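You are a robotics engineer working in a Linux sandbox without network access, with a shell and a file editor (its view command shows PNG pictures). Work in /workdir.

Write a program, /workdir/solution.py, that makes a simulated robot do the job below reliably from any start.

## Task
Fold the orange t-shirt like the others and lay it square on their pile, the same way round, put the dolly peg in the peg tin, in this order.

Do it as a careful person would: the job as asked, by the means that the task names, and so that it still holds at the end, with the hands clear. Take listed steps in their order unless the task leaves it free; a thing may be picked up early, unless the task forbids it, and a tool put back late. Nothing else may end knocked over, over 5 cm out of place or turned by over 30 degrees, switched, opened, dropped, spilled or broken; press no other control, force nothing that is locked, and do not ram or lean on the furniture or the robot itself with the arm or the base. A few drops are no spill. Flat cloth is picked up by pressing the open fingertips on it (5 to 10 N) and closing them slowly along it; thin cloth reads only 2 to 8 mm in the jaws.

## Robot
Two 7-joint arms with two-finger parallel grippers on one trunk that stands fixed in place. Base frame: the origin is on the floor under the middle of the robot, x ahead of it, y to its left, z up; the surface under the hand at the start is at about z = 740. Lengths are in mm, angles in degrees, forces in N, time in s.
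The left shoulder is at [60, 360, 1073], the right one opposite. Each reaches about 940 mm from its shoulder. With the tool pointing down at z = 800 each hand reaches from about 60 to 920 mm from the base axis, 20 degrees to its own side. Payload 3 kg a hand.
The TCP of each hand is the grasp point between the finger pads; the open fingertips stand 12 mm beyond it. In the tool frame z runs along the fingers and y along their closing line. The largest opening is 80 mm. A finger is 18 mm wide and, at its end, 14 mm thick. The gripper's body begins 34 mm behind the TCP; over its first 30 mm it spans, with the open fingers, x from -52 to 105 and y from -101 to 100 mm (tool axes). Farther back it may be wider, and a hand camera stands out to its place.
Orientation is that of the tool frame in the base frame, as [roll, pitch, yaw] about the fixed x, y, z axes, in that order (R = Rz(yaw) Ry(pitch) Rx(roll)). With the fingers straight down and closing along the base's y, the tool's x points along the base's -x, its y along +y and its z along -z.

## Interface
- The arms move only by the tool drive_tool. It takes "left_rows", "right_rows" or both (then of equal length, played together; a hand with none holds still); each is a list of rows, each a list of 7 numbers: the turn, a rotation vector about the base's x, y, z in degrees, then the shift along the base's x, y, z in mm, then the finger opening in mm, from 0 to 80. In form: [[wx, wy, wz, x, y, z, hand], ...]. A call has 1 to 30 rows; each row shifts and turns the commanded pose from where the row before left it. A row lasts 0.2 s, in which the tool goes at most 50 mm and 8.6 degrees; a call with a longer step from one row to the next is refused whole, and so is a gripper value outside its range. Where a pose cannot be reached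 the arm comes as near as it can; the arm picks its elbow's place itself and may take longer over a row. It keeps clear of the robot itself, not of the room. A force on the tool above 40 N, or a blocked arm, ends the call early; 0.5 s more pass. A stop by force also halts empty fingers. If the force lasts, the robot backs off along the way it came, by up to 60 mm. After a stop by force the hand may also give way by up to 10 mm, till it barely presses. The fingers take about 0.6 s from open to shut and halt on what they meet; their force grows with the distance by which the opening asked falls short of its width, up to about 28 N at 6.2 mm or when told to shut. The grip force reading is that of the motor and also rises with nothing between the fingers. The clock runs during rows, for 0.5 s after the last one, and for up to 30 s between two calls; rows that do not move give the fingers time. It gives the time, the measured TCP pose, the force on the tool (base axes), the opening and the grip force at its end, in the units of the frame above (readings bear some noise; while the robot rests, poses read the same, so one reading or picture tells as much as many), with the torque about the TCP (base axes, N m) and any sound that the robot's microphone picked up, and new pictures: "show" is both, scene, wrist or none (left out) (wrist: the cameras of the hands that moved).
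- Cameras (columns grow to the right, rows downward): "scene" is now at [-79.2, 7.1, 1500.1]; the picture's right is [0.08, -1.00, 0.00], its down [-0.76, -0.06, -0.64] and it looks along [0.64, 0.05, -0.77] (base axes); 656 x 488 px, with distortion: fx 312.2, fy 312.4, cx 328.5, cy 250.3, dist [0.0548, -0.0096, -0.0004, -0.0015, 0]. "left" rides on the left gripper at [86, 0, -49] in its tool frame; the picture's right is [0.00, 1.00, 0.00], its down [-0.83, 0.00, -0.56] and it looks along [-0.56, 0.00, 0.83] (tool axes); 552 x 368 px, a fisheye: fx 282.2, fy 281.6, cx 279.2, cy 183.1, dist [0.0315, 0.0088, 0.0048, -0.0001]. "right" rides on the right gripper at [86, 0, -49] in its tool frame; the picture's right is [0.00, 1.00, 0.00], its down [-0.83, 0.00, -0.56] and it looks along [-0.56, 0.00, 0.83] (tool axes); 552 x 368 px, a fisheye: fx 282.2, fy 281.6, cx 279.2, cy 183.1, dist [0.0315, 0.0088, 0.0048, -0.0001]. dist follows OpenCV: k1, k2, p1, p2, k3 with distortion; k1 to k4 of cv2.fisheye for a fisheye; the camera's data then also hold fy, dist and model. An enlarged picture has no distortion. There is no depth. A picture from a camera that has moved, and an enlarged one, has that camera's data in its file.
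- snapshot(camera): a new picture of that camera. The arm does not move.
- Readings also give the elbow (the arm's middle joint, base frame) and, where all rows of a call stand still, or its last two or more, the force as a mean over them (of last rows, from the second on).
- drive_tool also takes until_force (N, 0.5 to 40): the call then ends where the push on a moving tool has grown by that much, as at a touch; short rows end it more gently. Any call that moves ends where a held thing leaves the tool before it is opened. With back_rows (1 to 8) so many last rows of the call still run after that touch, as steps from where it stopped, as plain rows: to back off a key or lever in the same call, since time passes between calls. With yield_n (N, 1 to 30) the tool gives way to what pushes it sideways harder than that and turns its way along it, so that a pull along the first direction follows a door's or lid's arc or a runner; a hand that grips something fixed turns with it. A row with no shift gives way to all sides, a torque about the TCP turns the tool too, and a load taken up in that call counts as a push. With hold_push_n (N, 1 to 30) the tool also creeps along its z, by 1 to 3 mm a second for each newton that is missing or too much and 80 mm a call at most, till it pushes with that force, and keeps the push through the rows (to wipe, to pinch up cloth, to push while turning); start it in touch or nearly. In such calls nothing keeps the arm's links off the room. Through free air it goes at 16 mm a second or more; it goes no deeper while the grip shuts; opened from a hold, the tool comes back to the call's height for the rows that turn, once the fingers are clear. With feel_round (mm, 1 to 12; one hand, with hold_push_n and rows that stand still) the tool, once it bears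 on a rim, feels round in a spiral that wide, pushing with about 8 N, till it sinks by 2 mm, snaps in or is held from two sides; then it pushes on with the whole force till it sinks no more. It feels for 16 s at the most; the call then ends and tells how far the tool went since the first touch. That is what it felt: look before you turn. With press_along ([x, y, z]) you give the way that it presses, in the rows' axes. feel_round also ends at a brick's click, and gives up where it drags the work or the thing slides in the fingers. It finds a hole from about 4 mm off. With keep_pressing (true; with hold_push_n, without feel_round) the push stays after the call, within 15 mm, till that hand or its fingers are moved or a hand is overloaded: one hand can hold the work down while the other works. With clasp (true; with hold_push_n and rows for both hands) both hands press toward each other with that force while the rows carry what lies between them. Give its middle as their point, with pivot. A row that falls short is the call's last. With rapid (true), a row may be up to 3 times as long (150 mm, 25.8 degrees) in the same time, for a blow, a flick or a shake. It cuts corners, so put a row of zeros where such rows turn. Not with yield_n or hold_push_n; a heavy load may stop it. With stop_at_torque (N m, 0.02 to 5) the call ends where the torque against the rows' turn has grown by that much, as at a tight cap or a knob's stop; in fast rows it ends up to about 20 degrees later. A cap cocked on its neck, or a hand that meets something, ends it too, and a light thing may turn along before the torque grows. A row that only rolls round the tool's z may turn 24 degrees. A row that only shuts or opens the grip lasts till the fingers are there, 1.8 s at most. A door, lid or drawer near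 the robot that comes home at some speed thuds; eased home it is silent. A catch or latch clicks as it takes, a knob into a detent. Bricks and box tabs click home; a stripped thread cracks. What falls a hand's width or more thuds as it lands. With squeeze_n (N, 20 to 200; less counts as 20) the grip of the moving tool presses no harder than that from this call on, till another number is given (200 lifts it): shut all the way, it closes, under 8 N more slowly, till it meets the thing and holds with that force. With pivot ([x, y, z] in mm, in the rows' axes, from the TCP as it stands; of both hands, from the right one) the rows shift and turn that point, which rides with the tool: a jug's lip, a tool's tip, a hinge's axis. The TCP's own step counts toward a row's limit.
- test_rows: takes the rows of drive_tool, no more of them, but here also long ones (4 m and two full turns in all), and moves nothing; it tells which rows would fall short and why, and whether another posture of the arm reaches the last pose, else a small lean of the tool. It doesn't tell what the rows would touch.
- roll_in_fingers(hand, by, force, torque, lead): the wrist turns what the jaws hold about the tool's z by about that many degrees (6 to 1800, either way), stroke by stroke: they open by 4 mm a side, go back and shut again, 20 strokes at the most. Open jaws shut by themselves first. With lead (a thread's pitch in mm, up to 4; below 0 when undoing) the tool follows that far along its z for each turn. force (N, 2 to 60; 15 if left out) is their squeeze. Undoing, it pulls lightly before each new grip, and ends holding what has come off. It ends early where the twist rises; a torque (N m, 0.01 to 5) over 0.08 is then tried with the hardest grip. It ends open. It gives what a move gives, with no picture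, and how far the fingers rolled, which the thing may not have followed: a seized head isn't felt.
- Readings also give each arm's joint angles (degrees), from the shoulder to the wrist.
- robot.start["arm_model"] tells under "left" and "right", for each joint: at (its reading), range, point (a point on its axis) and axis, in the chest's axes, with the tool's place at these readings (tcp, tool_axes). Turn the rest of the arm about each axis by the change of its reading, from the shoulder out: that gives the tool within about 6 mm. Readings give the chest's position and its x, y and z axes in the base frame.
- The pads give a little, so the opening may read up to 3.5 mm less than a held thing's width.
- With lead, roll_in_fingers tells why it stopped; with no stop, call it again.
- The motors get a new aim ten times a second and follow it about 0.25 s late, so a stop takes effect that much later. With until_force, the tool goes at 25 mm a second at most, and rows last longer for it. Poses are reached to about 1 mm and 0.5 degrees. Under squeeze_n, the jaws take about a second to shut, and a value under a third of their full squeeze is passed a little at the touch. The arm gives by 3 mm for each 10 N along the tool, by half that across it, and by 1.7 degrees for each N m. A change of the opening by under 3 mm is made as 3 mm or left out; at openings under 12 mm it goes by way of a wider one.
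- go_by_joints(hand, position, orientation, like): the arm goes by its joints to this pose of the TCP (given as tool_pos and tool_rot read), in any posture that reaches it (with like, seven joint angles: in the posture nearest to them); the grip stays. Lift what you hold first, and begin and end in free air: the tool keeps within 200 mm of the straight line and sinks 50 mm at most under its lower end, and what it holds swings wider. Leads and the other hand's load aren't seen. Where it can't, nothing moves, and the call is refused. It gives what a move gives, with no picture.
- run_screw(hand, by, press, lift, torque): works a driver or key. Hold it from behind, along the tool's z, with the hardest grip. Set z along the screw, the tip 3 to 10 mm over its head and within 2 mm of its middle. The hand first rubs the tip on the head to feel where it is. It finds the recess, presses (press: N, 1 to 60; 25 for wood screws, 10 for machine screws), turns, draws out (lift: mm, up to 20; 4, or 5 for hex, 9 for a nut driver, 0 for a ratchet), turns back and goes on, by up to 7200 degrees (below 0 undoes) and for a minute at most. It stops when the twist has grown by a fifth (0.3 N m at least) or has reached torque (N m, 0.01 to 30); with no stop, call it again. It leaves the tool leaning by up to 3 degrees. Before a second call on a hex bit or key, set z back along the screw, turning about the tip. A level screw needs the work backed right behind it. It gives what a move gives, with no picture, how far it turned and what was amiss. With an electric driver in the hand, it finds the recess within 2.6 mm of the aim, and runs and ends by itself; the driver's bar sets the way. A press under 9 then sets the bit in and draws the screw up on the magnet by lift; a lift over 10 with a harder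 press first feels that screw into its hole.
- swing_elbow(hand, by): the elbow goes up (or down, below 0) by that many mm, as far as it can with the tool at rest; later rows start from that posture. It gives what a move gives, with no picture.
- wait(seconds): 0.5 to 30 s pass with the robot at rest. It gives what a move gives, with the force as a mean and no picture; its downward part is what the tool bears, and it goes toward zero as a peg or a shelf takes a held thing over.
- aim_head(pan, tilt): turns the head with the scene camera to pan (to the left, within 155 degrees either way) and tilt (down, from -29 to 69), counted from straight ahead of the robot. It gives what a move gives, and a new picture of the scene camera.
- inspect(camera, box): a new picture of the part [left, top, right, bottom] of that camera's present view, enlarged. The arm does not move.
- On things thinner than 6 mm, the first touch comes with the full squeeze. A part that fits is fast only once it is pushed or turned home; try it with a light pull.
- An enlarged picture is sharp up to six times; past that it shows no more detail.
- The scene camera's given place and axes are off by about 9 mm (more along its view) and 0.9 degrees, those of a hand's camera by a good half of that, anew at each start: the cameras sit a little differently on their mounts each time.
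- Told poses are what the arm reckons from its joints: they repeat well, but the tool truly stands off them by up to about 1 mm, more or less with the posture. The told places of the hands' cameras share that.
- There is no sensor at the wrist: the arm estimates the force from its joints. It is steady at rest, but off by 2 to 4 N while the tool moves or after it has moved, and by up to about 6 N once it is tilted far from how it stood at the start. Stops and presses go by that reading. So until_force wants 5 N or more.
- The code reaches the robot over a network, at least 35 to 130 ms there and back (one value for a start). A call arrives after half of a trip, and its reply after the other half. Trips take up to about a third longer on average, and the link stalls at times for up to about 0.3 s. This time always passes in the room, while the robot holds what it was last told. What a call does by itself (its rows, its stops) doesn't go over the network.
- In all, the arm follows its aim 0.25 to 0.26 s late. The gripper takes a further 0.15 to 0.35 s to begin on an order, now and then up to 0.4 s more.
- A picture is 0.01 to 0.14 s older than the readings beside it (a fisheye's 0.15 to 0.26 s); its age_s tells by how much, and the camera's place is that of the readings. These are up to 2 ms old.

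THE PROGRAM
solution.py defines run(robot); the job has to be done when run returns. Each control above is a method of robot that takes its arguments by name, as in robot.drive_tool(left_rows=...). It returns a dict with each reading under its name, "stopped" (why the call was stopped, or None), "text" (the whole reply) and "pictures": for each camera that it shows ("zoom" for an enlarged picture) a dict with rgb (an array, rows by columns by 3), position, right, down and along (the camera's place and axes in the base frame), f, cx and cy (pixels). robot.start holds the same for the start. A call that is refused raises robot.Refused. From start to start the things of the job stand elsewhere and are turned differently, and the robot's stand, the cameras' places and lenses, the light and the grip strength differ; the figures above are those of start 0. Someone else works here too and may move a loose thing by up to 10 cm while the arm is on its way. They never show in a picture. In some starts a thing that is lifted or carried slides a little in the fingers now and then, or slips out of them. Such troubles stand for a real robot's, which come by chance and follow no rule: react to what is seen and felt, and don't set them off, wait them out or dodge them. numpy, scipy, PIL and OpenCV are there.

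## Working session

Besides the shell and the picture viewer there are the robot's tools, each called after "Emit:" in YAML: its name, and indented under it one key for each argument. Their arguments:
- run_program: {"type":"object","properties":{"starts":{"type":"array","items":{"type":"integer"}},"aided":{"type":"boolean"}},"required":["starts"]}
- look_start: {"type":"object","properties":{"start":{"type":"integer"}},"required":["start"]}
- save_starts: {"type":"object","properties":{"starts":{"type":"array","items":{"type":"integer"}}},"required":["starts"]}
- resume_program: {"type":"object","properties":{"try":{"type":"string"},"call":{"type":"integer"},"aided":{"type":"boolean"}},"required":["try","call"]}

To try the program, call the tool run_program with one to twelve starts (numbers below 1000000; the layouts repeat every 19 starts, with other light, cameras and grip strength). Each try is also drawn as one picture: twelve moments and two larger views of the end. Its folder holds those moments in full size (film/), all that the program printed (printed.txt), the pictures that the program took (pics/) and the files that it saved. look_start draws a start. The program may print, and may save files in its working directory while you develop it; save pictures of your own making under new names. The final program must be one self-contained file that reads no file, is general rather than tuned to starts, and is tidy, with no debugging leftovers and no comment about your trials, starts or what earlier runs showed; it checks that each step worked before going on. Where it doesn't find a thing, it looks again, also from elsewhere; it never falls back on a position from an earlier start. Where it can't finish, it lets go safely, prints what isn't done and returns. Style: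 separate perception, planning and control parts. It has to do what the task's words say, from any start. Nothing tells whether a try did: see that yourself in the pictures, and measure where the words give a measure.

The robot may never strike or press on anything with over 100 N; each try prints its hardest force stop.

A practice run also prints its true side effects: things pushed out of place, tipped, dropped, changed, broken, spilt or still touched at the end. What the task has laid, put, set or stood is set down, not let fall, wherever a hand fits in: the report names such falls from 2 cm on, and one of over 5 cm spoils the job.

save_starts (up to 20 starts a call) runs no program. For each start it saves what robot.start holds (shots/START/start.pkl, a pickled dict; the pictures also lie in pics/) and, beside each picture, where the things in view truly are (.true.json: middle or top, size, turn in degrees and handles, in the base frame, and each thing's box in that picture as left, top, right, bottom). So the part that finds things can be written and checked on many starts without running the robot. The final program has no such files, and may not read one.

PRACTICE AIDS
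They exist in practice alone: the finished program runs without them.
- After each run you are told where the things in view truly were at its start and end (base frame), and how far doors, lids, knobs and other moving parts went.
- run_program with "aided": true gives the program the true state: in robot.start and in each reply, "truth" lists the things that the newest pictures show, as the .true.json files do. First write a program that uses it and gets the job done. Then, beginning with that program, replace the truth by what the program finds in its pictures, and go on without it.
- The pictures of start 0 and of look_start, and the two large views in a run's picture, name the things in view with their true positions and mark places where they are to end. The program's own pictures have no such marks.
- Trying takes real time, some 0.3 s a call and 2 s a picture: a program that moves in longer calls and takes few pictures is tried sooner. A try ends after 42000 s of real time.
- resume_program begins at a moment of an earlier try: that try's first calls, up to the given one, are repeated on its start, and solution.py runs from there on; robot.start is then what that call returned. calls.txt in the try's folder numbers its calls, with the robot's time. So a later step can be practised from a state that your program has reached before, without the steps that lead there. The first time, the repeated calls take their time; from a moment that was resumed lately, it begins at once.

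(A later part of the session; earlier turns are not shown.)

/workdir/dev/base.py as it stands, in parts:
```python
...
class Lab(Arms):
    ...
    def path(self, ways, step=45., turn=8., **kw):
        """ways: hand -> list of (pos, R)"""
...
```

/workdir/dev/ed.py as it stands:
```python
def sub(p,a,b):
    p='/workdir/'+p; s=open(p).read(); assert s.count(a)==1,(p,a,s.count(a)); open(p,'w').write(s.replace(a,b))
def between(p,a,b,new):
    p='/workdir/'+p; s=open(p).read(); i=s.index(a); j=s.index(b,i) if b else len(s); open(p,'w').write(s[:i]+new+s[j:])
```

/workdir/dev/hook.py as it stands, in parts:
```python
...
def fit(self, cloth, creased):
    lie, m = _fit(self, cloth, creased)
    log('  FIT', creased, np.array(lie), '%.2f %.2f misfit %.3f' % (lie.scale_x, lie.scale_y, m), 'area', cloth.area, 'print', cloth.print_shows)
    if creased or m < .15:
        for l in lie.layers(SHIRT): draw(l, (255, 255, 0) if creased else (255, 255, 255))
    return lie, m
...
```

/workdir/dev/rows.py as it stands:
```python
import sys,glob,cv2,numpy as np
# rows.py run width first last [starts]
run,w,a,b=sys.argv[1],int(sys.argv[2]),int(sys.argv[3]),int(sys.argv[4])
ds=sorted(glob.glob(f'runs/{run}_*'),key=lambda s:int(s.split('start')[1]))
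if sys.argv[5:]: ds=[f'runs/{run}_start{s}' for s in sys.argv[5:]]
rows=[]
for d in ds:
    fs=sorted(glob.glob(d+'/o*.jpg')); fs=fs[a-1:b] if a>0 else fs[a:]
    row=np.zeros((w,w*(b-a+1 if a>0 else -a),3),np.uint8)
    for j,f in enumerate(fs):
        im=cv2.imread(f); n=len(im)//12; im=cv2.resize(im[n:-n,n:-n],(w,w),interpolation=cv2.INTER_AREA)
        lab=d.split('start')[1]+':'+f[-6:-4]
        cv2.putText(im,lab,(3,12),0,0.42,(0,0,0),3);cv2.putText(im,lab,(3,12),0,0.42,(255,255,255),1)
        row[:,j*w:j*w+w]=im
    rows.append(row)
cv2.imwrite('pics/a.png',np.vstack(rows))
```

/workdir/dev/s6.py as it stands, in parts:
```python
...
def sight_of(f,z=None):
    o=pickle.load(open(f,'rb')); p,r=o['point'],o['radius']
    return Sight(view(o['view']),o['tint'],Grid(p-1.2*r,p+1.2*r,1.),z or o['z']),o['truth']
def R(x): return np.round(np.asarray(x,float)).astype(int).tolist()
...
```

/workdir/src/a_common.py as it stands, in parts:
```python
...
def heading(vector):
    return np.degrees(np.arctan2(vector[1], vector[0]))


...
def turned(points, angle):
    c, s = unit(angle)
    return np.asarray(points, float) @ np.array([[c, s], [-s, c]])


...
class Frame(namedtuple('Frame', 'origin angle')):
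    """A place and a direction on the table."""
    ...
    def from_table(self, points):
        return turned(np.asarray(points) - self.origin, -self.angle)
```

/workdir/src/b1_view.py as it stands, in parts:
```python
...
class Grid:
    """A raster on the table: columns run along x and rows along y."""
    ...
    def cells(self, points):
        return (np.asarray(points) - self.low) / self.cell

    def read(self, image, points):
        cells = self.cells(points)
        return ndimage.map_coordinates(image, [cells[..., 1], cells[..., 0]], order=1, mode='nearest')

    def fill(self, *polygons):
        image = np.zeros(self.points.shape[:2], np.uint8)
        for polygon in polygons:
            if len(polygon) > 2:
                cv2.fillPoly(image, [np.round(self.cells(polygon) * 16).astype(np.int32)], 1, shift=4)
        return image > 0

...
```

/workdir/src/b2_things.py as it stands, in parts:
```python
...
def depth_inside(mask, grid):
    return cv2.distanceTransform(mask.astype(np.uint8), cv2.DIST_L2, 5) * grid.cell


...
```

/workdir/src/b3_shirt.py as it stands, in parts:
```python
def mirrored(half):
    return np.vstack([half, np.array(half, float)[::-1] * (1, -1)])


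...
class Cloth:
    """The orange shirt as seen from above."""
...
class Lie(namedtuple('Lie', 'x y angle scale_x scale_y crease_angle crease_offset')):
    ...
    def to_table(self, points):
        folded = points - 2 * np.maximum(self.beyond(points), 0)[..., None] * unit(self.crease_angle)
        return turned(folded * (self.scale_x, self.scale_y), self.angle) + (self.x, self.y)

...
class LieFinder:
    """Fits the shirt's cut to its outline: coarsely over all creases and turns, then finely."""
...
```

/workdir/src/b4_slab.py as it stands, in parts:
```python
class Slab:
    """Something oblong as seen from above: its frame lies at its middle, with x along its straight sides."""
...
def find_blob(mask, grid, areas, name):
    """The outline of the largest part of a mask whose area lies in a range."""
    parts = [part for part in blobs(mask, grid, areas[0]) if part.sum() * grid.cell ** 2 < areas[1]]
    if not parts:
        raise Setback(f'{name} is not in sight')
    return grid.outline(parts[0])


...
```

Emit:
run_program:
  starts: [0,1,3,6,9,10,13,16]
  aided: true

```text
start 0: the program ran to its end; ended at 390 s after 135 calls; force stops 0; side effects: none; picture: runs/025_start0/film.png
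truly, at the start (base frame, mm): orange t-shirt middle [475.0, 360.0, 770.0], its own corners (two of the hem, then the upper outer ends) [[449.0, 379.0, 746.0], [436.0, 357.0, 746.0], [477.0, 269.0, 745.0], [394.0, 445.0, 745.0]], the middle of its top edge [497.0, 403.0, 745.0], 25% lying open; dolly peg middle [739.0, 318.0, 748.0], turned -33.0 degrees; peg tin top [719.0, -389.0, 744.0], turned -93.0 degrees; shallow laundry basket middle [461.0, 349.0, 765.0], turned -97.0 degrees; yellow two-by-two brick middle [366.0, 569.0, 752.0], turned 94.0 degrees; blue two-by-two brick middle [483.0, 601.0, 752.0], turned 87.0 degrees; blue two-by-four brick middle [364.0, 646.0, 752.0], turned -91.0 degrees; clear blue two-by-two brick middle [486.0, 664.0, 752.0], turned -94.0 degrees; yellow two-by-two brick middle [426.0, 721.0, 752.0], turned -92.0 degrees; yellow two-by-two brick middle [364.0, 720.0, 752.0], turned 86.0 degrees; black two-by-two brick middle [482.0, 723.0, 752.0], turned 94.0 degrees; red two-by-four brick middle [546.0, 704.0, 752.0], turned 91.0 degrees
truly, at the end (base frame, mm): orange t-shirt middle [426.0, -384.0, 796.0], its own corners (two of the hem, then the upper outer ends) [[529.0, -329.0, 788.0], [543.0, -444.0, 786.0], [379.0, -422.0, 806.0], [380.0, -387.0, 802.0]], the middle of its top edge [531.0, -386.0, 791.0], 26% lying open; dolly peg middle [717.0, -389.0, 752.0], turned -92.0 degrees; peg tin top [719.0, -389.0, 744.0], turned -93.0 degrees; peg tin middle [719.0, -389.0, 755.0], turned -93.0 degrees; blue two-by-four brick middle [364.0, 646.0, 752.0], turned -91.0 degrees; yellow two-by-two brick middle [366.0, 569.0, 752.0], turned 94.0 degrees; yellow two-by-two brick middle [364.0, 720.0, 752.0], turned 86.0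 degrees; yellow two-by-two brick middle [426.0, 721.0, 752.0], turned -92.0 degrees; blue two-by-two brick middle [483.0, 601.0, 752.0], turned 87.0 degrees; clear blue two-by-two brick middle [486.0, 664.0, 752.0], turned -94.0 degrees; black two-by-two brick middle [482.0, 723.0, 752.0], turned 94.0 degrees; folded green t-shirt middle [443.0, -406.0, 771.0], turned -86.0 degrees; leaflet middle [986.0, -175.0, 873.0], turned 90.0 degrees; folded red t-shirt middle [453.0, -388.0, 750.0], turned -90.0 degrees; red two-by-four brick middle [546.0, 704.0, 752.0], turned 91.0 degrees; grey base plate middle [451.0, 877.0, 745.0], turned 90.0 degrees
stacked
solution.py:207: RuntimeWarning: overflow encountered in multiply
  return cv2.distanceTransform(mask.astype(np.uint8), cv2.DIST_L2, 5) * grid.cell
peg

start 1: the program ran to its end; ended at 292 s after 88 calls; force stops 0; side effects: none; picture: runs/025_start1/film.png
truly, at the start (base frame, mm): orange t-shirt middle [449.0, 224.0, 770.0], its own corners (two of the hem, then the upper outer ends) [[419.0, 236.0, 746.0], [412.0, 211.0, 746.0], [474.0, 137.0, 745.0], [348.0, 285.0, 745.0]], the middle of its top edge [458.0, 272.0, 745.0], 24% lying open; dolly peg middle [697.0, 242.0, 748.0], turned 25.0 degrees; peg tin top [655.0, -455.0, 744.0], turned -111.0 degrees; blue two-by-two brick middle [433.0, 451.0, 752.0], turned 87.0 degrees; shallow laundry basket middle [438.0, 210.0, 765.0], turned -81.0 degrees; clear blue two-by-two brick middle [436.0, 514.0, 752.0], turned -94.0 degrees; red two-by-four brick middle [496.0, 554.0, 752.0], turned 91.0 degrees; yellow two-by-two brick middle [316.0, 419.0, 752.0], turned 94.0 degrees; black two-by-two brick middle [432.0, 573.0, 752.0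], turned 94.0 degrees; blue two-by-four brick middle [314.0, 496.0, 752.0], turned -91.0 degrees; yellow two-by-two brick middle [376.0, 571.0, 752.0], turned -92.0 degrees; leaflet middle [724.0, 665.0, 873.0], turned -90.0 degrees
truly, at the end (base frame, mm): orange t-shirt middle [584.0, -109.0, 747.0], its own corners (two of the hem, then the upper outer ends) [[679.0, 49.0, 759.0], [797.0, -202.0, 757.0], [487.0, -328.0, 746.0], [475.0, -1.0, 757.0]], the middle of its top edge [394.0, -120.0, 742.0], 70% lying open; dolly peg middle [697.0, 242.0, 748.0], turned 25.0 degrees; peg tin top [655.0, -455.0, 744.0], turned -111.0 degrees; yellow two-by-two brick middle [314.0, 570.0, 752.0], turned 86.0 degrees; yellow two-by-two brick middle [376.0, 571.0, 752.0], turned -92.0 degrees; blue two-by-four brick middle [314.0, 496.0, 752.0], turned -91.0 degrees; black two-by-two brick middle [432.0, 573.0, 752.0], turned 94.0 degrees; grey base plate middle [401.0, 727.0, 745.0], turned 90.0 degrees; clear blue two-by-two brick middle [436.0, 514.0, 752.0], turned -94.0 degrees; yellow two-by-two brick middle [316.0, 419.0, 752.0], turned 94.0 degrees; red two-by-four brick middle [496.0, 554.0, 752.0], turned 91.0 degrees; blue two-by-two brick middle [433.0, 451.0, 752.0], turned 87.0 degrees
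setback the shirt does not come to lie flat

start 3: the program ran to its end; ended at 226 s after 74 calls; force stops 0; side effects: none; picture: runs/025_start3/film.png
truly, at the start (base frame, mm): orange t-shirt middle [499.0, 87.0, 770.0], its own corners (two of the hem, then the upper outer ends) [[468.0, 99.0, 746.0], [461.0, 74.0, 746.0], [523.0, 0.0, 745.0], [397.0, 148.0, 745.0]], the middle of its top edge [508.0, 134.0, 745.0], 25% lying open; dolly peg middle [774.0, 2.0, 748.0], turned -132.0 degrees; peg tin top [745.0, -639.0, 744.0], turned -110.0 degrees; shallow laundry basket middle [488.0, 73.0, 765.0], turned -82.0 degrees; blue two-by-two brick middle [483.0, 301.0, 752.0], turned 87.0 degrees; clear blue two-by-two brick middle [486.0, 364.0, 752.0], turned -94.0 degrees; red two-by-four brick middle [545.0, 404.0, 752.0], turned 91.0 degrees; black two-by-two brick middle [482.0, 423.0, 752.0], turned 94.0 degrees; yellow two-by-two brick middle [366.0, 270.0, 752.0], turned 94.0 degrees; leaflet middle [774.0, 515.0, 873.0], turned -90.0 degrees
truly, at the end (base frame, mm): orange t-shirt middle [638.0, -273.0, 758.0], its own corners (two of the hem, then the upper outer ends) [[685.0, -125.0, 746.0], [752.0, -231.0, 744.0], [610.0, -286.0, 745.0], [643.0, -250.0, 746.0]], the middle of its top edge [717.0, -292.0, 778.0], 30% lying open; dolly peg middle [774.0, 2.0, 748.0], turned -132.0 degrees; peg tin top [745.0, -639.0, 744.0], turned -110.0 degrees; grey base plate middle [451.0, 577.0, 745.0], turned 90.0 degrees; yellow two-by-two brick middle [364.0, 421.0, 752.0], turned 86.0 degrees; yellow two-by-two brick middle [426.0, 421.0, 752.0], turned -92.0 degrees; black two-by-two brick middle [482.0, 423.0, 752.0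], turned 94.0 degrees; blue two-by-four brick middle [364.0, 346.0, 752.0], turned -91.0 degrees; clear blue two-by-two brick middle [486.0, 364.0, 752.0], turned -94.0 degrees; red two-by-four brick middle [545.0, 404.0, 752.0], turned 91.0 degrees
setback what was held has slipped out of the fingers

start 6: the program ran to its end; ended at 344 s after 117 calls; force stops 0; side effects: none; picture: runs/025_start6/film.png
truly, at the start (base frame, mm): orange t-shirt middle [565.0, 412.0, 770.0], its own corners (two of the hem, then the upper outer ends) [[535.0, 426.0, 746.0], [527.0, 402.0, 746.0], [585.0, 324.0, 745.0], [468.0, 479.0, 745.0]], the middle of its top edge [577.0, 459.0, 745.0], 25% lying open; dolly peg middle [760.0, 419.0, 748.0], turned 105.0 degrees; peg tin top [856.0, -358.0, 744.0], turned -79.0 degrees; shallow laundry basket middle [553.0, 399.0, 765.0], turned -85.0 degrees; yellow two-by-two brick middle [466.0, 569.0, 752.0], turned 94.0 degrees
truly, at the end (base frame, mm): orange t-shirt middle [529.0, -331.0, 780.0], its own corners (two of the hem, then the upper outer ends) [[573.0, -192.0, 747.0], [625.0, -263.0, 771.0], [563.0, -402.0, 785.0], [462.0, -281.0, 762.0]], the middle of its top edge [613.0, -374.0, 806.0], 35% lying open; dolly peg middle [856.0, -358.0, 752.0], turned 101.0 degrees; peg tin top [856.0, -358.0, 744.0], turned -79.0 degrees; peg tin middle [856.0, -358.0, 755.0], turned -79.0 degrees; leaflet middle [1086.0, -175.0, 873.0], turned 90.0 degrees; blue two-by-four brick middle [464.0, 646.0, 752.0], turned -91.0 degrees; yellow two-by-two brick middle [466.0, 569.0, 752.0], turned 94.0 degrees; yellow two-by-two brick middle [464.0, 720.0, 752.0], turned 86.0 degrees; yellow two-by-two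 brick middle [526.0, 721.0, 752.0], turned -92.0 degrees; folded green t-shirt middle [540.0, -402.0, 771.0], turned -88.0 degrees; folded red t-shirt middle [551.0, -397.0, 750.0], turned -90.0 degrees; blue two-by-two brick middle [583.0, 601.0, 752.0], turned 87.0 degrees; clear blue two-by-two brick middle [586.0, 664.0, 752.0], turned -94.0 degrees; black two-by-two brick middle [582.0, 723.0, 752.0], turned 94.0 degrees; shallow laundry basket middle [552.0, 397.0, 765.0], turned -86.0 degrees
stacked
solution.py:207: RuntimeWarning: overflow encountered in multiply
  return cv2.distanceTransform(mask.astype(np.uint8), cv2.DIST_L2, 5) * grid.cell
peg

start 9: the program ran to its end; ended at 91 s after 29 calls; force stops 0; side effects: none; picture: runs/025_start9/film.png
truly, at the start (base frame, mm): orange t-shirt middle [500.0, 490.0, 770.0], its own corners (two of the hem, then the upper outer ends) [[467.0, 490.0, 746.0], [469.0, 464.0, 746.0], [553.0, 417.0, 745.0], [383.0, 512.0, 745.0]], the middle of its top edge [492.0, 537.0, 745.0], 25% lying open; dolly peg middle [718.0, 358.0, 748.0], turned 101.0 degrees; peg tin top [659.0, -276.0, 744.0], turned -54.0 degrees; shallow laundry basket middle [494.0, 472.0, 765.0], turned -61.0 degrees; leaflet middle [936.0, -75.0, 873.0], turned 90.0 degrees; peg tin middle [659.0, -276.0, 755.0], turned -54.0 degrees; yellow two-by-two brick middle [316.0, 669.0, 752.0], turned 94.0 degrees; blue two-by-two brick middle [433.0, 701.0, 752.0], turned 87.0 degrees; folded green t-shirt middle [393.0, -287.0, 771.0], turned -91.0 degrees
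truly, at the end (base frame, mm): orange t-shirt middle [388.0, -130.0, 757.0], its own corners (two of the hem, then the upper outer ends) [[331.0, -156.0, 743.0], [355.0, -77.0, 741.0], [631.0, -153.0, 752.0], [232.0, -114.0, 677.0]], the middle of its top edge [395.0, -188.0, 753.0], 31% lying open; dolly peg middle [718.0, 358.0, 748.0], turned 101.0 degrees; peg tin top [659.0, -276.0, 744.0], turned -54.0 degrees; yellow two-by-two brick middle [316.0, 669.0, 752.0], turned 94.0 degrees; blue two-by-four brick middle [314.0, 746.0, 752.0], turned -91.0 degrees; blue two-by-two brick middle [433.0, 701.0, 752.0], turned 87.0 degrees; yellow two-by-two brick middle [314.0, 820.0, 752.0], turned 86.0 degrees; clear blue two-by-two brick middle [436.0, 764.0, 752.0], turned -94.0 degrees; yellow two-by-two brick middle [376.0, 821.0, 752.0], turned -92.0 degrees; black two-by-two brick middle [432.0, 823.0, 752.0], turned 94.0 degrees; shallow laundry basket middle [494.0, 472.0, 765.0], turned -61.0 degrees; red two-by-four brick middle [496.0, 804.0, 752.0], turned 91.0 degrees
setback what was held has slipped out of the fingers

start 10: the program ran to its end; ended at 208 s after 66 calls; force stops 1, the hardest at 46 N; side effects: wf tee is still touched; picture: runs/025_start10/film.png
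truly, at the start (base frame, mm): orange t-shirt middle [567.0, 354.0, 770.0], its own corners (two of the hem, then the upper outer ends) [[537.0, 368.0, 746.0], [529.0, 343.0, 746.0], [588.0, 266.0, 745.0], [469.0, 420.0, 745.0]], the middle of its top edge [578.0, 401.0, 745.0], 25% lying open; dolly peg middle [760.0, 307.0, 748.0], turned 47.0 degrees; peg tin top [864.0, -400.0, 744.0], turned -108.0 degrees; shallow laundry basket middle [555.0, 341.0, 765.0], turned -84.0 degrees; yellow two-by-two brick middle [466.0, 569.0, 752.0], turned 94.0 degrees; folded green t-shirt middle [540.0, -413.0, 771.0], turned -89.0 degrees; folded red t-shirt middle [550.0, -409.0, 750.0], turned -91.0 degrees; blue two-by-two brick middle [583.0, 601.0, 752.0], turned 87.0 degrees; blue two-by-four brick middle [464.0, 646.0, 752.0], turned -91.0 degrees
truly, at the end (base frame, mm): orange t-shirt middle [668.0, -50.0, 749.0], its own corners (two of the hem, then the upper outer ends) [[870.0, 51.0, 756.0], [885.0, -29.0, 753.0], [635.0, -112.0, 758.0], [582.0, -98.0, 753.0]], the middle of its top edge [472.0, -89.0, 744.0], 48% lying open; dolly peg middle [760.0, 307.0, 748.0], turned 47.0 degrees; peg tin top [864.0, -400.0, 744.0], turned -108.0 degrees; shallow laundry basket middle [555.0, 341.0, 765.0], turned -84.0 degrees; folded red t-shirt middle [550.0, -409.0, 750.0], turned -91.0 degrees; folded green t-shirt middle [540.0, -413.0, 771.0], turned -89.0 degrees
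setback stopped in row 7 (right hand): the force on the tool passed its limit at 46 N (the readings are from after the stop); the commanded pose is now the measured one

start 13: the program ran to its end; ended at 260 s after 76 calls; force stops 0; side effects: none; picture: runs/025_start13/film.png
truly, at the start (base frame, mm): orange t-shirt middle [420.0, 314.0, 770.0], its own corners (two of the hem, then the upper outer ends) [[390.0, 328.0, 746.0], [382.0, 303.0, 746.0], [440.0, 226.0, 745.0], [322.0, 381.0, 745.0]], the middle of its top edge [432.0, 361.0, 745.0], 25% lying open; dolly peg middle [608.0, 197.0, 748.0], turned 19.0 degrees; peg tin top [681.0, -466.0, 744.0], turned -74.0 degrees; shallow laundry basket middle [408.0, 301.0, 765.0], turned -85.0 degrees; blue two-by-two brick middle [433.0, 551.0, 752.0], turned 87.0 degrees; yellow two-by-two brick middle [316.0, 520.0, 752.0], turned 94.0 degrees; clear blue two-by-two brick middle [436.0, 614.0, 752.0], turned -94.0 degrees; red two-by-four brick middle [495.0, 654.0, 752.0], turned 91.0 degrees; blue two-by-four brick middle [314.0, 596.0, 752.0], turned -91.0 degrees; black two-by-two brick middle [432.0, 673.0, 752.0], turned 94.0 degrees
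truly, at the end (base frame, mm): orange t-shirt middle [549.0, -88.0, 745.0], its own corners (two of the hem, then the upper outer ends) [[320.0, 47.0, 752.0], [341.0, -241.0, 744.0], [638.0, -298.0, 762.0], [634.0, 55.0, 741.0]], the middle of its top edge [744.0, -75.0, 742.0], 91% lying open; dolly peg middle [608.0, 197.0, 748.0], turned 19.0 degrees; peg tin top [681.0, -466.0, 744.0], turned -74.0 degrees; blue two-by-four brick middle [314.0, 596.0, 752.0], turned -91.0 degrees; yellow two-by-two brick middle [314.0, 670.0, 752.0], turned 86.0 degrees; yellow two-by-two brick middle [376.0, 671.0, 752.0], turned -92.0 degrees; yellow two-by-two brick middle [316.0, 520.0, 752.0], turned 94.0 degrees; clear blue two-by-two brick middle [436.0, 614.0, 752.0], turned -94.0 degrees; black two-by-two brick middle [432.0, 673.0, 752.0], turned 94.0 degrees; blue two-by-two brick middle [433.0, 551.0, 752.0], turned 87.0 degrees; red two-by-four brick middle [495.0, 654.0, 752.0], turned 91.0 degrees; grey base plate middle [401.0, 827.0, 745.0], turned 90.0 degrees; shallow laundry basket middle [408.0, 301.0, 765.0], turned -85.0 degrees
setback the shirt does not come to lie flat

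start 16: the program ran to its end; ended at 273 s after 79 calls; force stops 0; side effects: none; picture: runs/025_start16/film.png
truly, at the start (base frame, mm): orange t-shirt middle [451.0, 109.0, 770.0], its own corners (two of the hem, then the upper outer ends) [[434.0, 137.0, 746.0], [413.0, 121.0, 746.0], [419.0, 25.0, 745.0], [406.0, 219.0, 745.0]], the middle of its top edge [487.0, 142.0, 745.0], 25% lying open; dolly peg middle [722.0, 54.0, 748.0], turned -114.0 degrees; peg tin top [653.0, -534.0, 744.0], turned -114.0 degrees; shallow laundry basket middle [434.0, 104.0, 765.0], turned -118.0 degrees; blue two-by-two brick middle [433.0, 351.0, 752.0], turned 87.0 degrees; clear blue two-by-two brick middle [436.0, 414.0, 752.0], turned -94.0 degrees; red two-by-four brick middle [495.0, 454.0, 752.0], turned 91.0 degrees; yellow two-by-two brick middle [316.0, 320.0, 752.0], turned 94.0 degrees
truly, at the end (base frame, mm): orange t-shirt middle [576.0, -201.0, 753.0], its own corners (two of the hem, then the upper outer ends) [[754.0, -275.0, 757.0], [703.0, -82.0, 761.0], [511.0, -105.0, 741.0], [482.0, -385.0, 756.0]], the middle of its top edge [493.0, -202.0, 742.0], 57% lying open; dolly peg middle [722.0, 54.0, 748.0], turned -114.0 degrees; peg tin top [653.0, -534.0, 744.0], turned -114.0 degrees; grey base plate middle [401.0, 627.0, 745.0], turned 90.0 degrees; yellow two-by-two brick middle [314.0, 470.0, 752.0], turned 86.0 degrees; yellow two-by-two brick middle [376.0, 471.0, 752.0], turned -92.0 degrees; black two-by-two brick middle [432.0, 473.0, 752.0], turned 94.0 degrees; blue two-by-four brick middle [314.0, 396.0, 752.0], turned -91.0 degrees; clear blue two-by-two brick middle [436.0, 414.0, 752.0], turned -94.0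 degrees; red two-by-four brick middle [495.0, 454.0, 752.0], turned 91.0 degrees; yellow two-by-two brick middle [316.0, 320.0, 752.0], turned 94.0 degrees; blue two-by-two brick middle [433.0, 351.0, 752.0], turned 87.0 degrees
setback the shirt does not come to lie flat
```

```bash
cd /workdir && python dev/rows.py 025 250 3 10
```

```text
(no output)
```

View /workdir/pics/a.png

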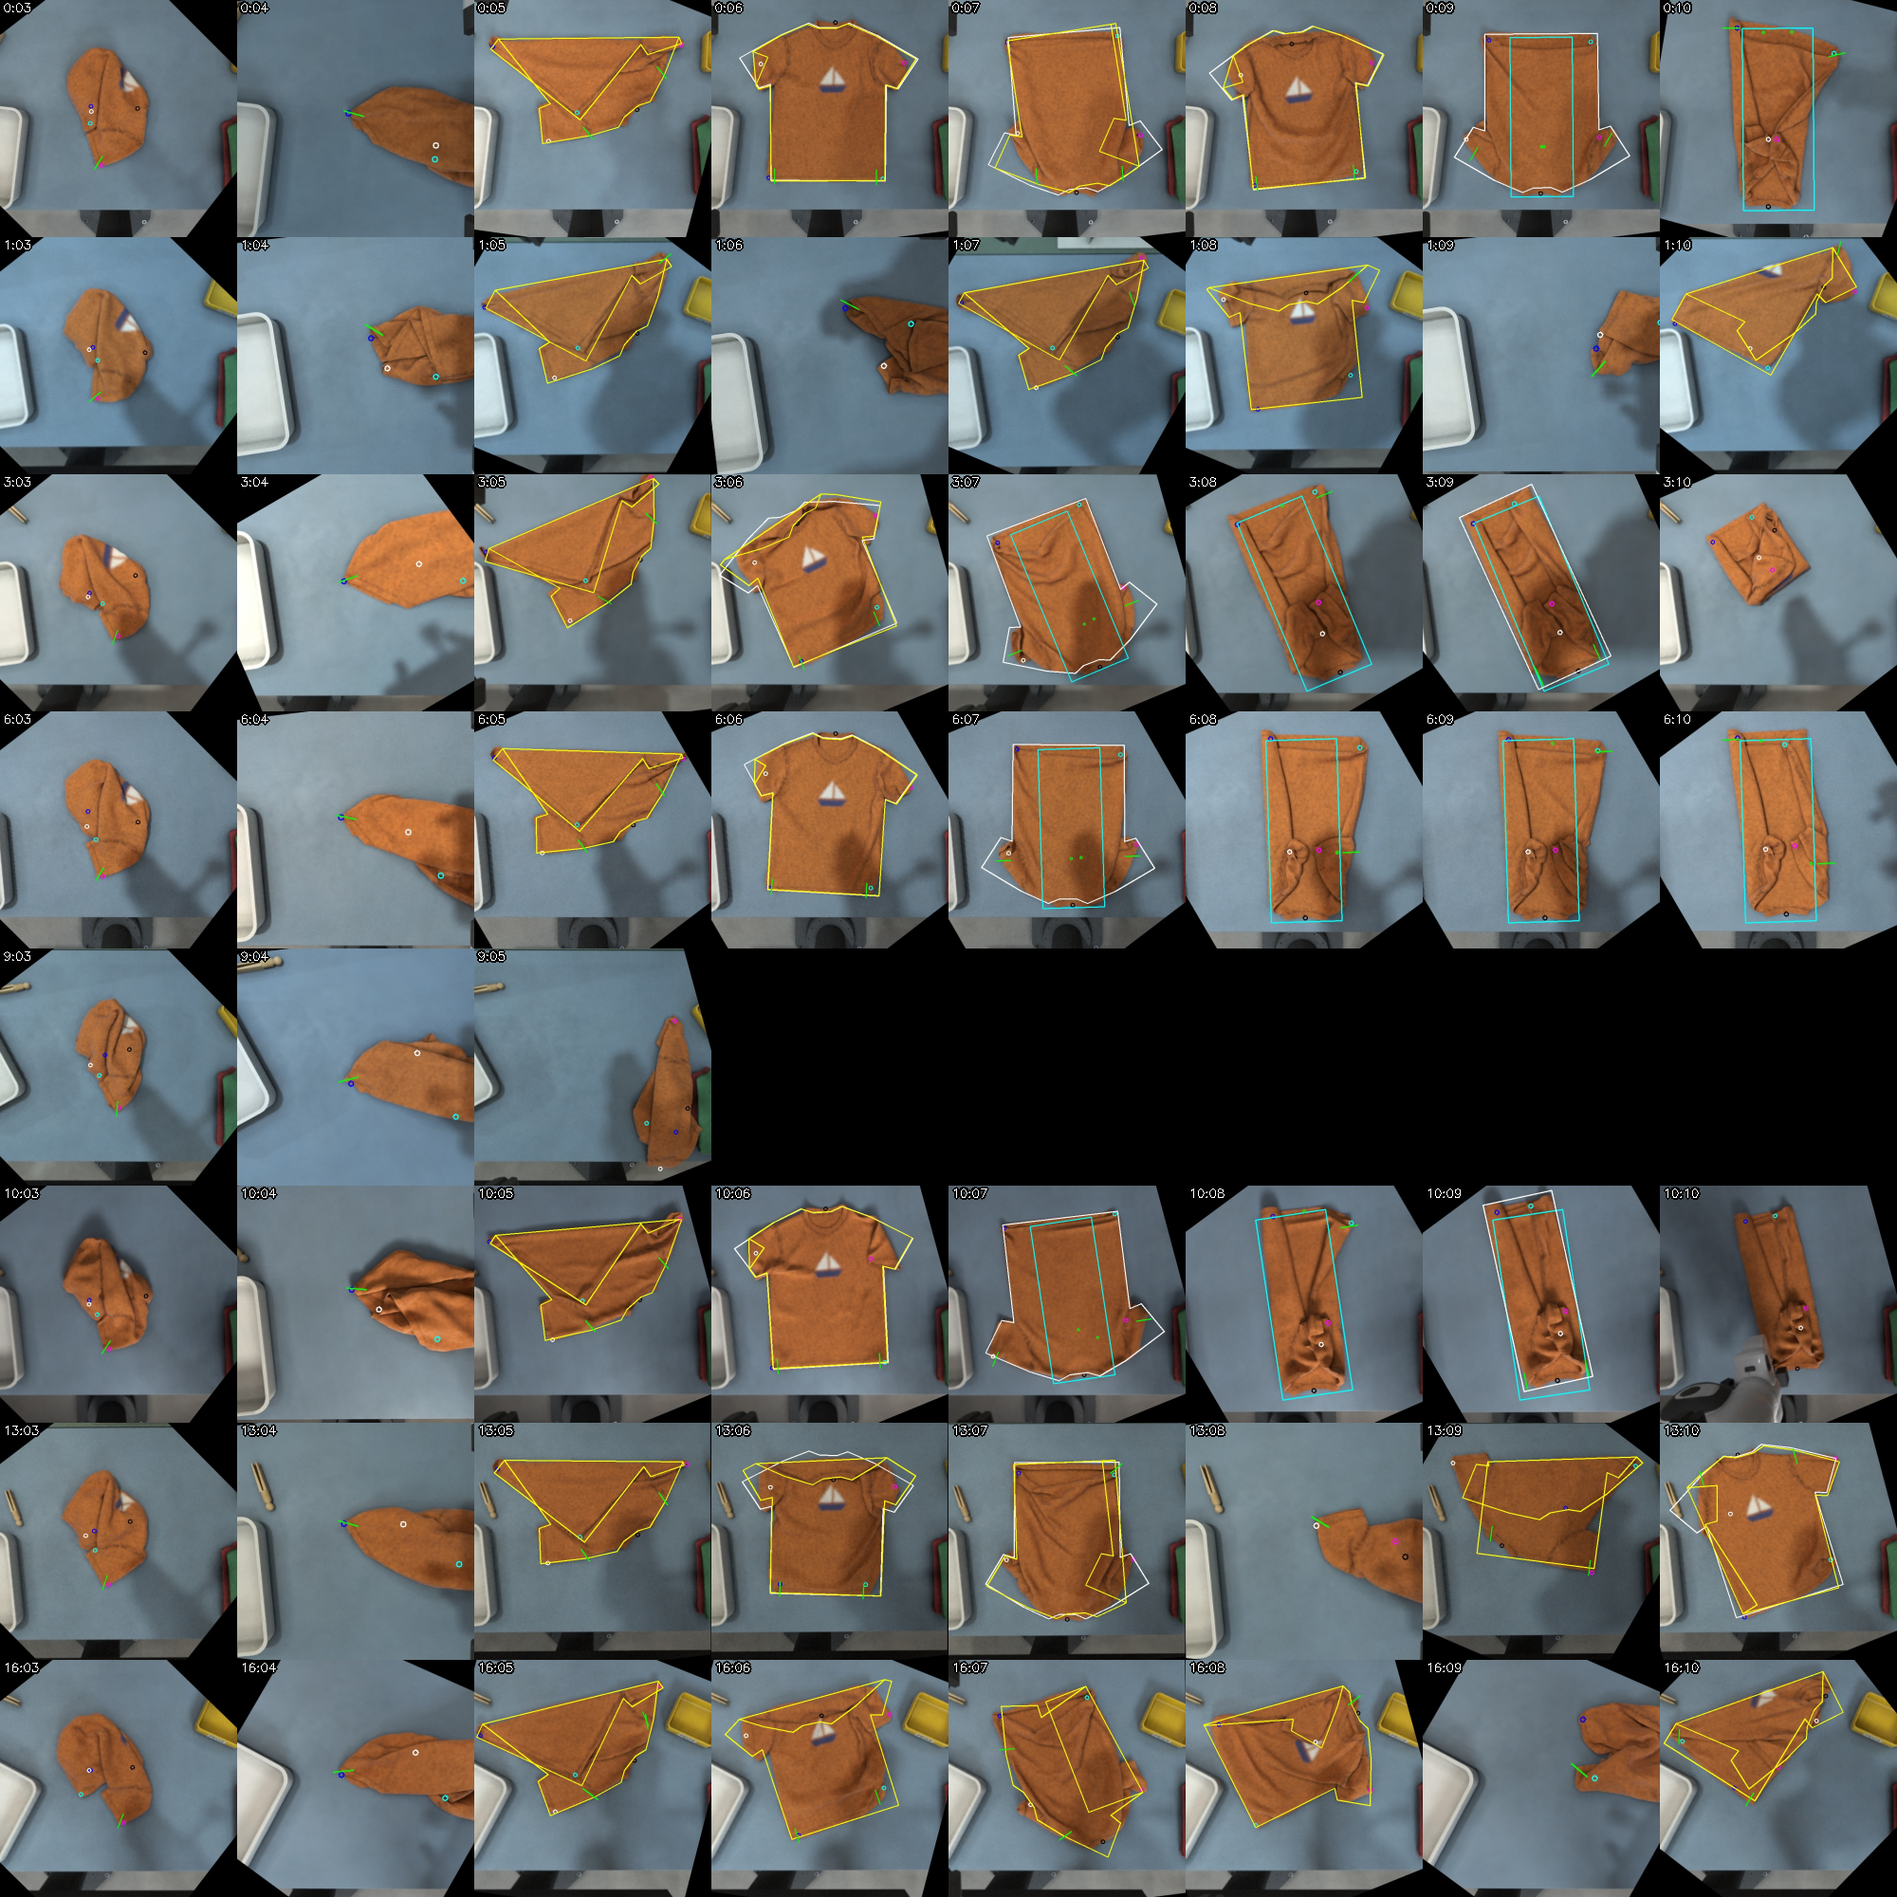

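```bash
cd /workdir && cat > dev/s7.py <<'EOF'
exec(open('/workdir/dev/s6.py').read().split("if __name__")[0])
F=LieFinder(); ims=[]
for f in ('runs/025_start0/o06.pkl','runs/025_start6/o06.pkl'):
    s,t=sight_of(f); c=Cloth(s); lie,m=F.fit(c,False)
    fr=Frame(np.array(lie[:2]),lie.angle); o=fr.from_table(c.outline)
    print(R(cv2.approxPolyDP(o.astype(np.float32),2.5,True)[:,0]))
for f in ('runs/025_start0/o05.pkl','runs/025_start1/o05.pkl','runs/025_start16/o05.pkl'):
    ims.append(cv2.imread(f[:-3]+'jpg')[70:560,60:720])
cv2.imwrite('pics/a.png',np.hstack(ims))
EOF
python dev/s7.py; grep -B3 -A1 -E "slip|left the|leaves" runs/025_start9/log.txt | cut -c1-260 | head -12; grep -E "spread|take_one" runs/025_start{13,16}/log.txt | cut -d: -f2 | sed -n '7,13p;36,42p' | cut -c1-200
```

```text
[[378, -160], [330, -199], [322, -211], [282, -207], [255, -184], [247, -184], [246, -177], [256, -157], [254, -153], [74, -153], [6, -148], [3, -144], [-2, -22], [-2, 138], [3, 157], [16, 163], [248, 146], [254, 147], [256, 153], [242, 183], [279, 207], [338, 196], [353, 187], [379, 149], [417, 47], [431, 32], [425, -28], [433, -66], [404, -105], [397, -130]]
[[388, -156], [369, -176], [314, -213], [292, -219], [282, -213], [275, -200], [275, -193], [258, -186], [254, -181], [258, -162], [265, -153], [263, -150], [66, -149], [10, -133], [6, -127], [8, -106], [1, -92], [2, 57], [-2, 130], [2, 153], [37, 156], [84, 150], [161, 151], [244, 146], [247, 151], [237, 178], [243, 185], [260, 193], [334, 196], [356, 187], [385, 144], [419, 49], [429, 39], [432, 30], [429, 0], [435, -52], [421, -68], [400, -132]]
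                     for hand in HANDS})
                     ^^^^^^^^^^^^^^^^^^^
  File "solution.py", line 782, in carry
    raise Setback('what was held has slipped out of the fingers')
<run_path>.Setback: what was held has slipped out of the fingers

t=113/534 spread.carry l[319, 66, 1217, -90, 0, 0] f[0, -4, 0] w2.7 g44 r[320, -225, 1218, 91, 0, 0] f[-1, 4, 0] w2.9 g32 stopped in row 6 (right hand)
t=118/563 spread.carry l[694, 58, 772, -90, 0, 0] f[0, -2, 0] w2.7 g44 r[694, -219, 772, 90, 0, 0] f[-1, 2, 2] w2.9 g31 
t=120/575 _run_code.spread.release l[719, 60, 840, -89, 0, 0] f[-1, 0, 0] w27.9 g0 r[718, -219, 839, 90, 0, 0] f[0, 1, 2] w27.9 g0 
t=137/605 take_one_end.pinch.pinch l[383, 54, 755, -92, -2, 0] f[-2, 0, 4] w2.7 g36 r[378, -170, 755, 88, -2, 0] f[-3, 2, 6] w2.6 g28 
t=140/626 spread.carry l[330, 38, 1218, -91, 0, 0] f[0, 0, -1] w2.7 g36 r[329, -198, 1218, 89, 0, 0] f[0, 1, 0] w2.4 g28 
t=142/634 spread.carry l[329, 53, 1218, -91, 0, 0] f[-1, -4, -1] w2.7 g36 r[330, -214, 1219, 89, 0, 0] f[-1, 5, 0] w2.4 g28 stopped in row 5 (right hand)
t=147/661 spread.carry l[705, 45, 773, -90, 0, 0] f[-2, -1, -1] w2.7 g36 r[705, -206, 773, 89, 0, 0] f[-1, 2, 1] w2.6 g28 
t=119/543 spread.carry l[290, -166, 1216, -75, 0, 0] f[0, -3, -1] w3.5 g10 r[366, -452, 1216, 76, 0, 0] f[0, 3, -2] w3.6 g26 stopped in row 6 (left hand)
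t=125/579 spread.carry l[655, -76, 772, -75, 0, 0] f[0, -3, -1] w3.5 g11 r[728, -350, 772, 75, 0, 0] f[0, 2, -2] w3.6 g26 
t=127/589 _run_code.spread.release l[679, -69, 841, -75, 0, 0] f[-1, -1, 1] w27.5 g0 r[751, -343, 842, 75, 0, 0] f[0, 0, 0] w27.6 g0 
t=142/617 take_one_end.pinch.pinch l[361, -171, 754, -72, -2, 0] f[-3, -2, 8] w2.8 g19 r[464, -388, 755, 108, -2, -1] f[-1, -2, 7] w2.5 g26 
t=146/646 spread.carry l[298, -195, 1218, -83, 0, 0] f[0, -1, -1] w2.8 g18 r[360, -423, 1216, 98, 0, 0] f[-1, 2, 0] w2.5 g26 
t=148/657 spread.carry l[292, -172, 1217, -83, 0, 0] f[1, -4, 0] w2.8 g18 r[366, -445, 1217, 98, 0, 0] f[0, 5, -2] w2.5 g26 stopped in row 6 (left hand)
t=153/696 spread.carry l[657, -84, 773, -83, 0, 0] f[0, -2, 0] w2.8 g18 r[726, -342, 772, 97, 0, 0] f[-1, 0, -1] w2.5 g26 
```

View /workdir/pics/a.png

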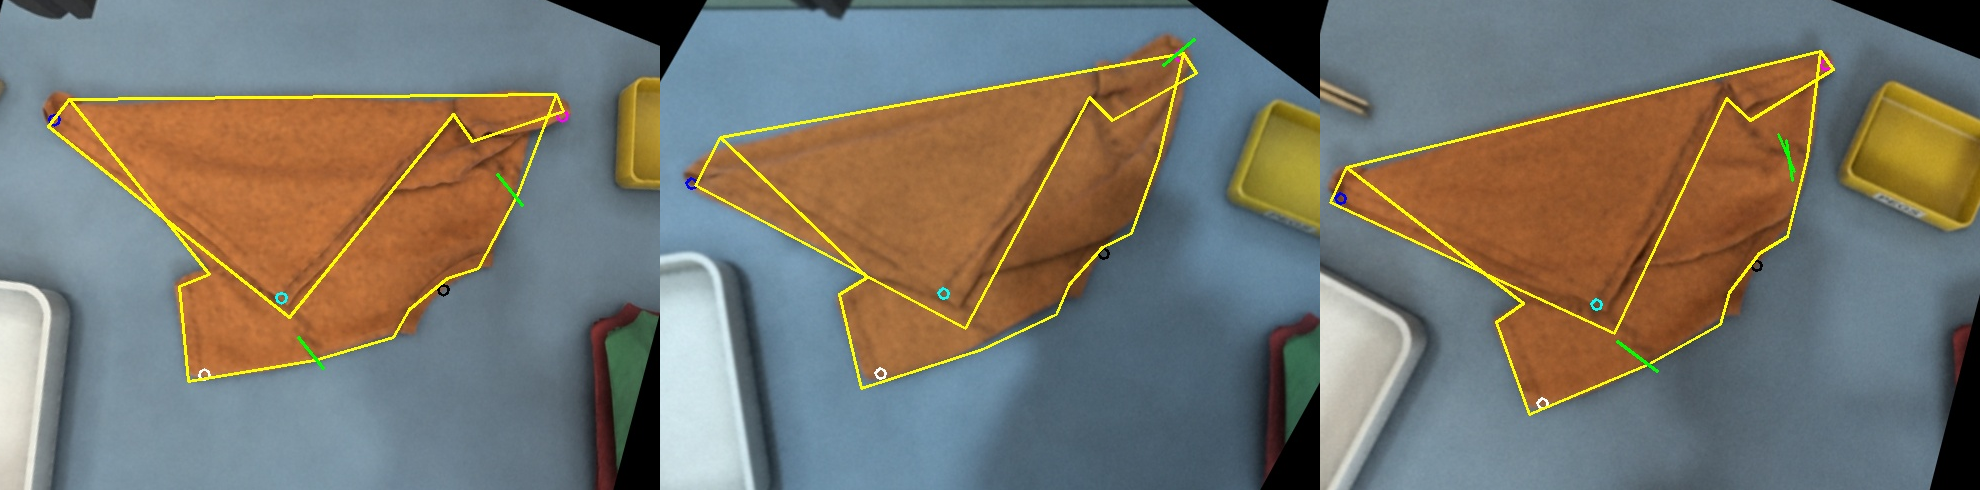

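```bash
cd /workdir && grep -A6 "LOOK 4" runs/025_start9/log.txt | cut -c1-250; grep -A12 "LOOK 9" runs/025_start3/log.txt | grep "^t=" | cut -c1-250
cat >> src/b4_slab.py <<'EOF'
def find_collar(outline, rough):
    """The collar near a rough frame (origin between its tips, x toward the hem), and how far the outline is off it."""
    grid = Grid(rough.origin - 170, rough.origin + 170, 1.0)
    mask = grid.fill(outline)
    inside = depth_inside(mask, grid) - depth_inside(~mask, grid)
    profile = np.concatenate([np.linspace(a, b, 6, endpoint=False) for a, b in zip(COLLAR, COLLAR[1:])])
    origins = rough.to_table(Grid((-40, -44), (41, 45), 2.0).points.reshape(-1, 2))
    fits = []
    for angle in rough.angle + np.arange(-16, 17, 2):
        misses = np.sqrt(np.mean(grid.read(inside, origins[:, None] + turned(profile, angle)) ** 2, 1))
        fits.append((Frame(origins[np.argmin(misses)], angle), misses.min()))
    return min(fits, key=lambda fit: fit[1])


EOF
python - <<'EOF'
import sys; sys.path.insert(0,'/workdir/dev')
from ed import *
sub('src/b3_shirt.py',"\nEdge = ","# The outline of the collar: x runs from between its tips toward the hem.\nCOLLAR = mirrored([(21, 86), (14, 62), (0, 53), (7, 20)])\n\nEdge = ")
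sub('src/b2_things.py',"return cv2.distanceTransform(mask.astype(np.uint8), cv2.DIST_L2, 5) * grid.cell","return np.minimum(cv2.distanceTransform(mask.astype(np.uint8), cv2.DIST_L2, 5), 1e4) * grid.cell")
EOF
cat > dev/s7.py <<'EOF'
exec(open('/workdir/dev/s6.py').read().split("if __name__")[0])
F=LieFinder(); ims=[]
def show(s,outline,rough,lab):
    fr,m=find_collar(outline,rough)
    im=s.rgb.copy(); cv2.polylines(im,[np.round(s.grid.cells(fr.to_table(COLLAR))).astype(np.int32)],False,(255,255,0),1)
    g=Grid((-40,-140),(100,140),1.); c=s.grid.cells(rough.to_table(g.points)).astype(np.float32)
    im=cv2.remap(im,c,None,cv2.INTER_LINEAR).transpose(1,0,2)[...,::-1].copy()
    cv2.putText(im,'%s %.1f'%(lab,m),(3,14),0,.5,(255,255,255),1); ims.append(im)
for st,k,cr in [(s,5,1) for s in (0,1,3,6,10,13,16)]+[(s,6,0) for s in (0,3,6,10,13,16)]+[(s,7,0) for s in (0,3,6,10,13)]+[(0,8,0),(0,9,0)]:
    s,t=sight_of(f'runs/025_start{st}/o0{k}.pkl'); c=Cloth(s); lie,m=F.fit(c,cr)
    a,b=lie.to_table(np.array([[435.,0],[420,0]]))
    show(s,c.outline,Frame(a,heading(b-a)),f'{st}:{k}')
for st in (0,1,3,6,9,10,13,16):
    s,t=sight_of(f'runs/025_start{st}/o01.pkl'); p=Slab(find_blob(s.green,s.grid,(25e3,7e4),''),0)
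    print(R(p.frame.origin),round(p.frame.angle,1),R(p.size),[(x['centre'],x['yaw'],x['size']) for x in t if 'green t' in x['name']])
    for d in (1,-1): show(s,p.outline,Frame(p.frame.to_table((d*p.size[0]/2,0)),p.frame.angle+90+90*d),f'p{st}')
cv2.imwrite('pics/a.png',np.vstack([np.hstack(ims[i:i+6]) for i in range(0,36,6)]))
EOF
time python dev/s7.py
```

```text
LOOK 4 call 22 [[480, 167, 742], [413, -45, 751], [419, -251, 920], [542, 33, 741]] [414, -153, 742] 0.33 940.0
t=74/319 pinch.pinch.travel l[487, 172, 760, -166, 0, 2] f[0, 3, 4] w40.0 g0 
t=76/340 take_tip.pinch.pinch l[492, 157, 755, -166, 0, 2] f[0, 2, 3] w7.0 g3 
t=79/363 spread.carry l[340, 275, 1218, -160, 0, 0] f[1, 4, 2] w7.0 g4 r[321, -120, 1220, 92, 0, 0] f[2, -1, 2] w2.7 g24 
t=82/381 spread.carry l[343, 323, 1221, -160, 0, 0] f[0, 1, 2] w5.9 g0 r[317, -166, 1219, 93, 0, 0] f[3, 0, 2] w2.7 g24 stopped in row 10 (left hand): the force on the tool changed by as much as was asked; the commanded pose now l
t=87/419 spread.carry l[657, 318, 772, -160, 0, 0] f[1, 2, 2] w0.0 g15 r[633, -156, 772, 92, 0, 0] f[0, 0, 2] w2.7 g24 
Traceback (most recent call last):
t=200/919 pinch.pinch.travel l[331, -199, 876, -67, -6, 7] f[1, -2, 0] w40.4 g0 r[418, -424, 886, 107, 3, -8] f[1, 0, -1] w40.0 g0 
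t=203/924 pinch.pinch.travel l[338, -306, 762, -65, -8, 8] f[0, 0, -1] w40.4 g0 r[399, -440, 760, 115, 1, -11] f[1, 1, -1] w40.0 g0 
t=206/952 halve.pinch.pinch l[354, -301, 755, -65, -8, 8] f[-2, -3, 7] w0.0 g8 r[415, -433, 756, 115, 0, -11] f[0, 0, 9] w3.9 g32 
t=207/970 pinch.pinch.travel l[354, -300, 764, -65, -8, 8] f[0, -2, -1] w40.0 g0 
t=208/980 pinch.pinch.travel l[343, -302, 762, -65, -7, 7] f[0, -1, 0] w40.0 g0 
t=210/1011 halve.pinch.pinch l[358, -299, 755, -65, -7, 8] f[-2, -3, 8] w0.0 g11 
t=211/1027 pinch.pinch.travel l[358, -299, 755, -65, -7, 8] f[-1, -3, 0] w40.0 g0 
[439, -391] 2.7 [217, 179] [([442.0, -390.0, 771.0], -88.0, [189.0, 229.0, 21.0])]
[397, -505] -1.8 [216, 179] [([399.0, -507.0, 771.0], -93.0, [189.0, 229.0, 21.0])]
[441, -721] 2.2 [216, 178] [([446.0, -722.0, 771.0], -88.0, [189.0, 229.0, 21.0])]
[537, -403] 3.2 [216, 179] [([540.0, -402.0, 771.0], -88.0, [189.0, 229.0, 21.0])]
[390, -287] -0.3 [215, 176] [([393.0, -287.0, 771.0], -91.0, [189.0, 229.0, 21.0])]
[537, -413] 2.4 [218, 179] [([540.0, -413.0, 771.0], -89.0, [189.0, 229.0, 21.0])]
[397, -448] 2.1 [216, 178] [([400.0, -451.0, 771.0], -89.0, [189.0, 229.0, 21.0])]
[385, -663] 1.1 [217, 178] [([388.0, -662.0, 771.0], -90.0, [189.0, 229.0, 21.0])]
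real	0m11.013s
user	0m10.926s
sys	0m0.244s
```

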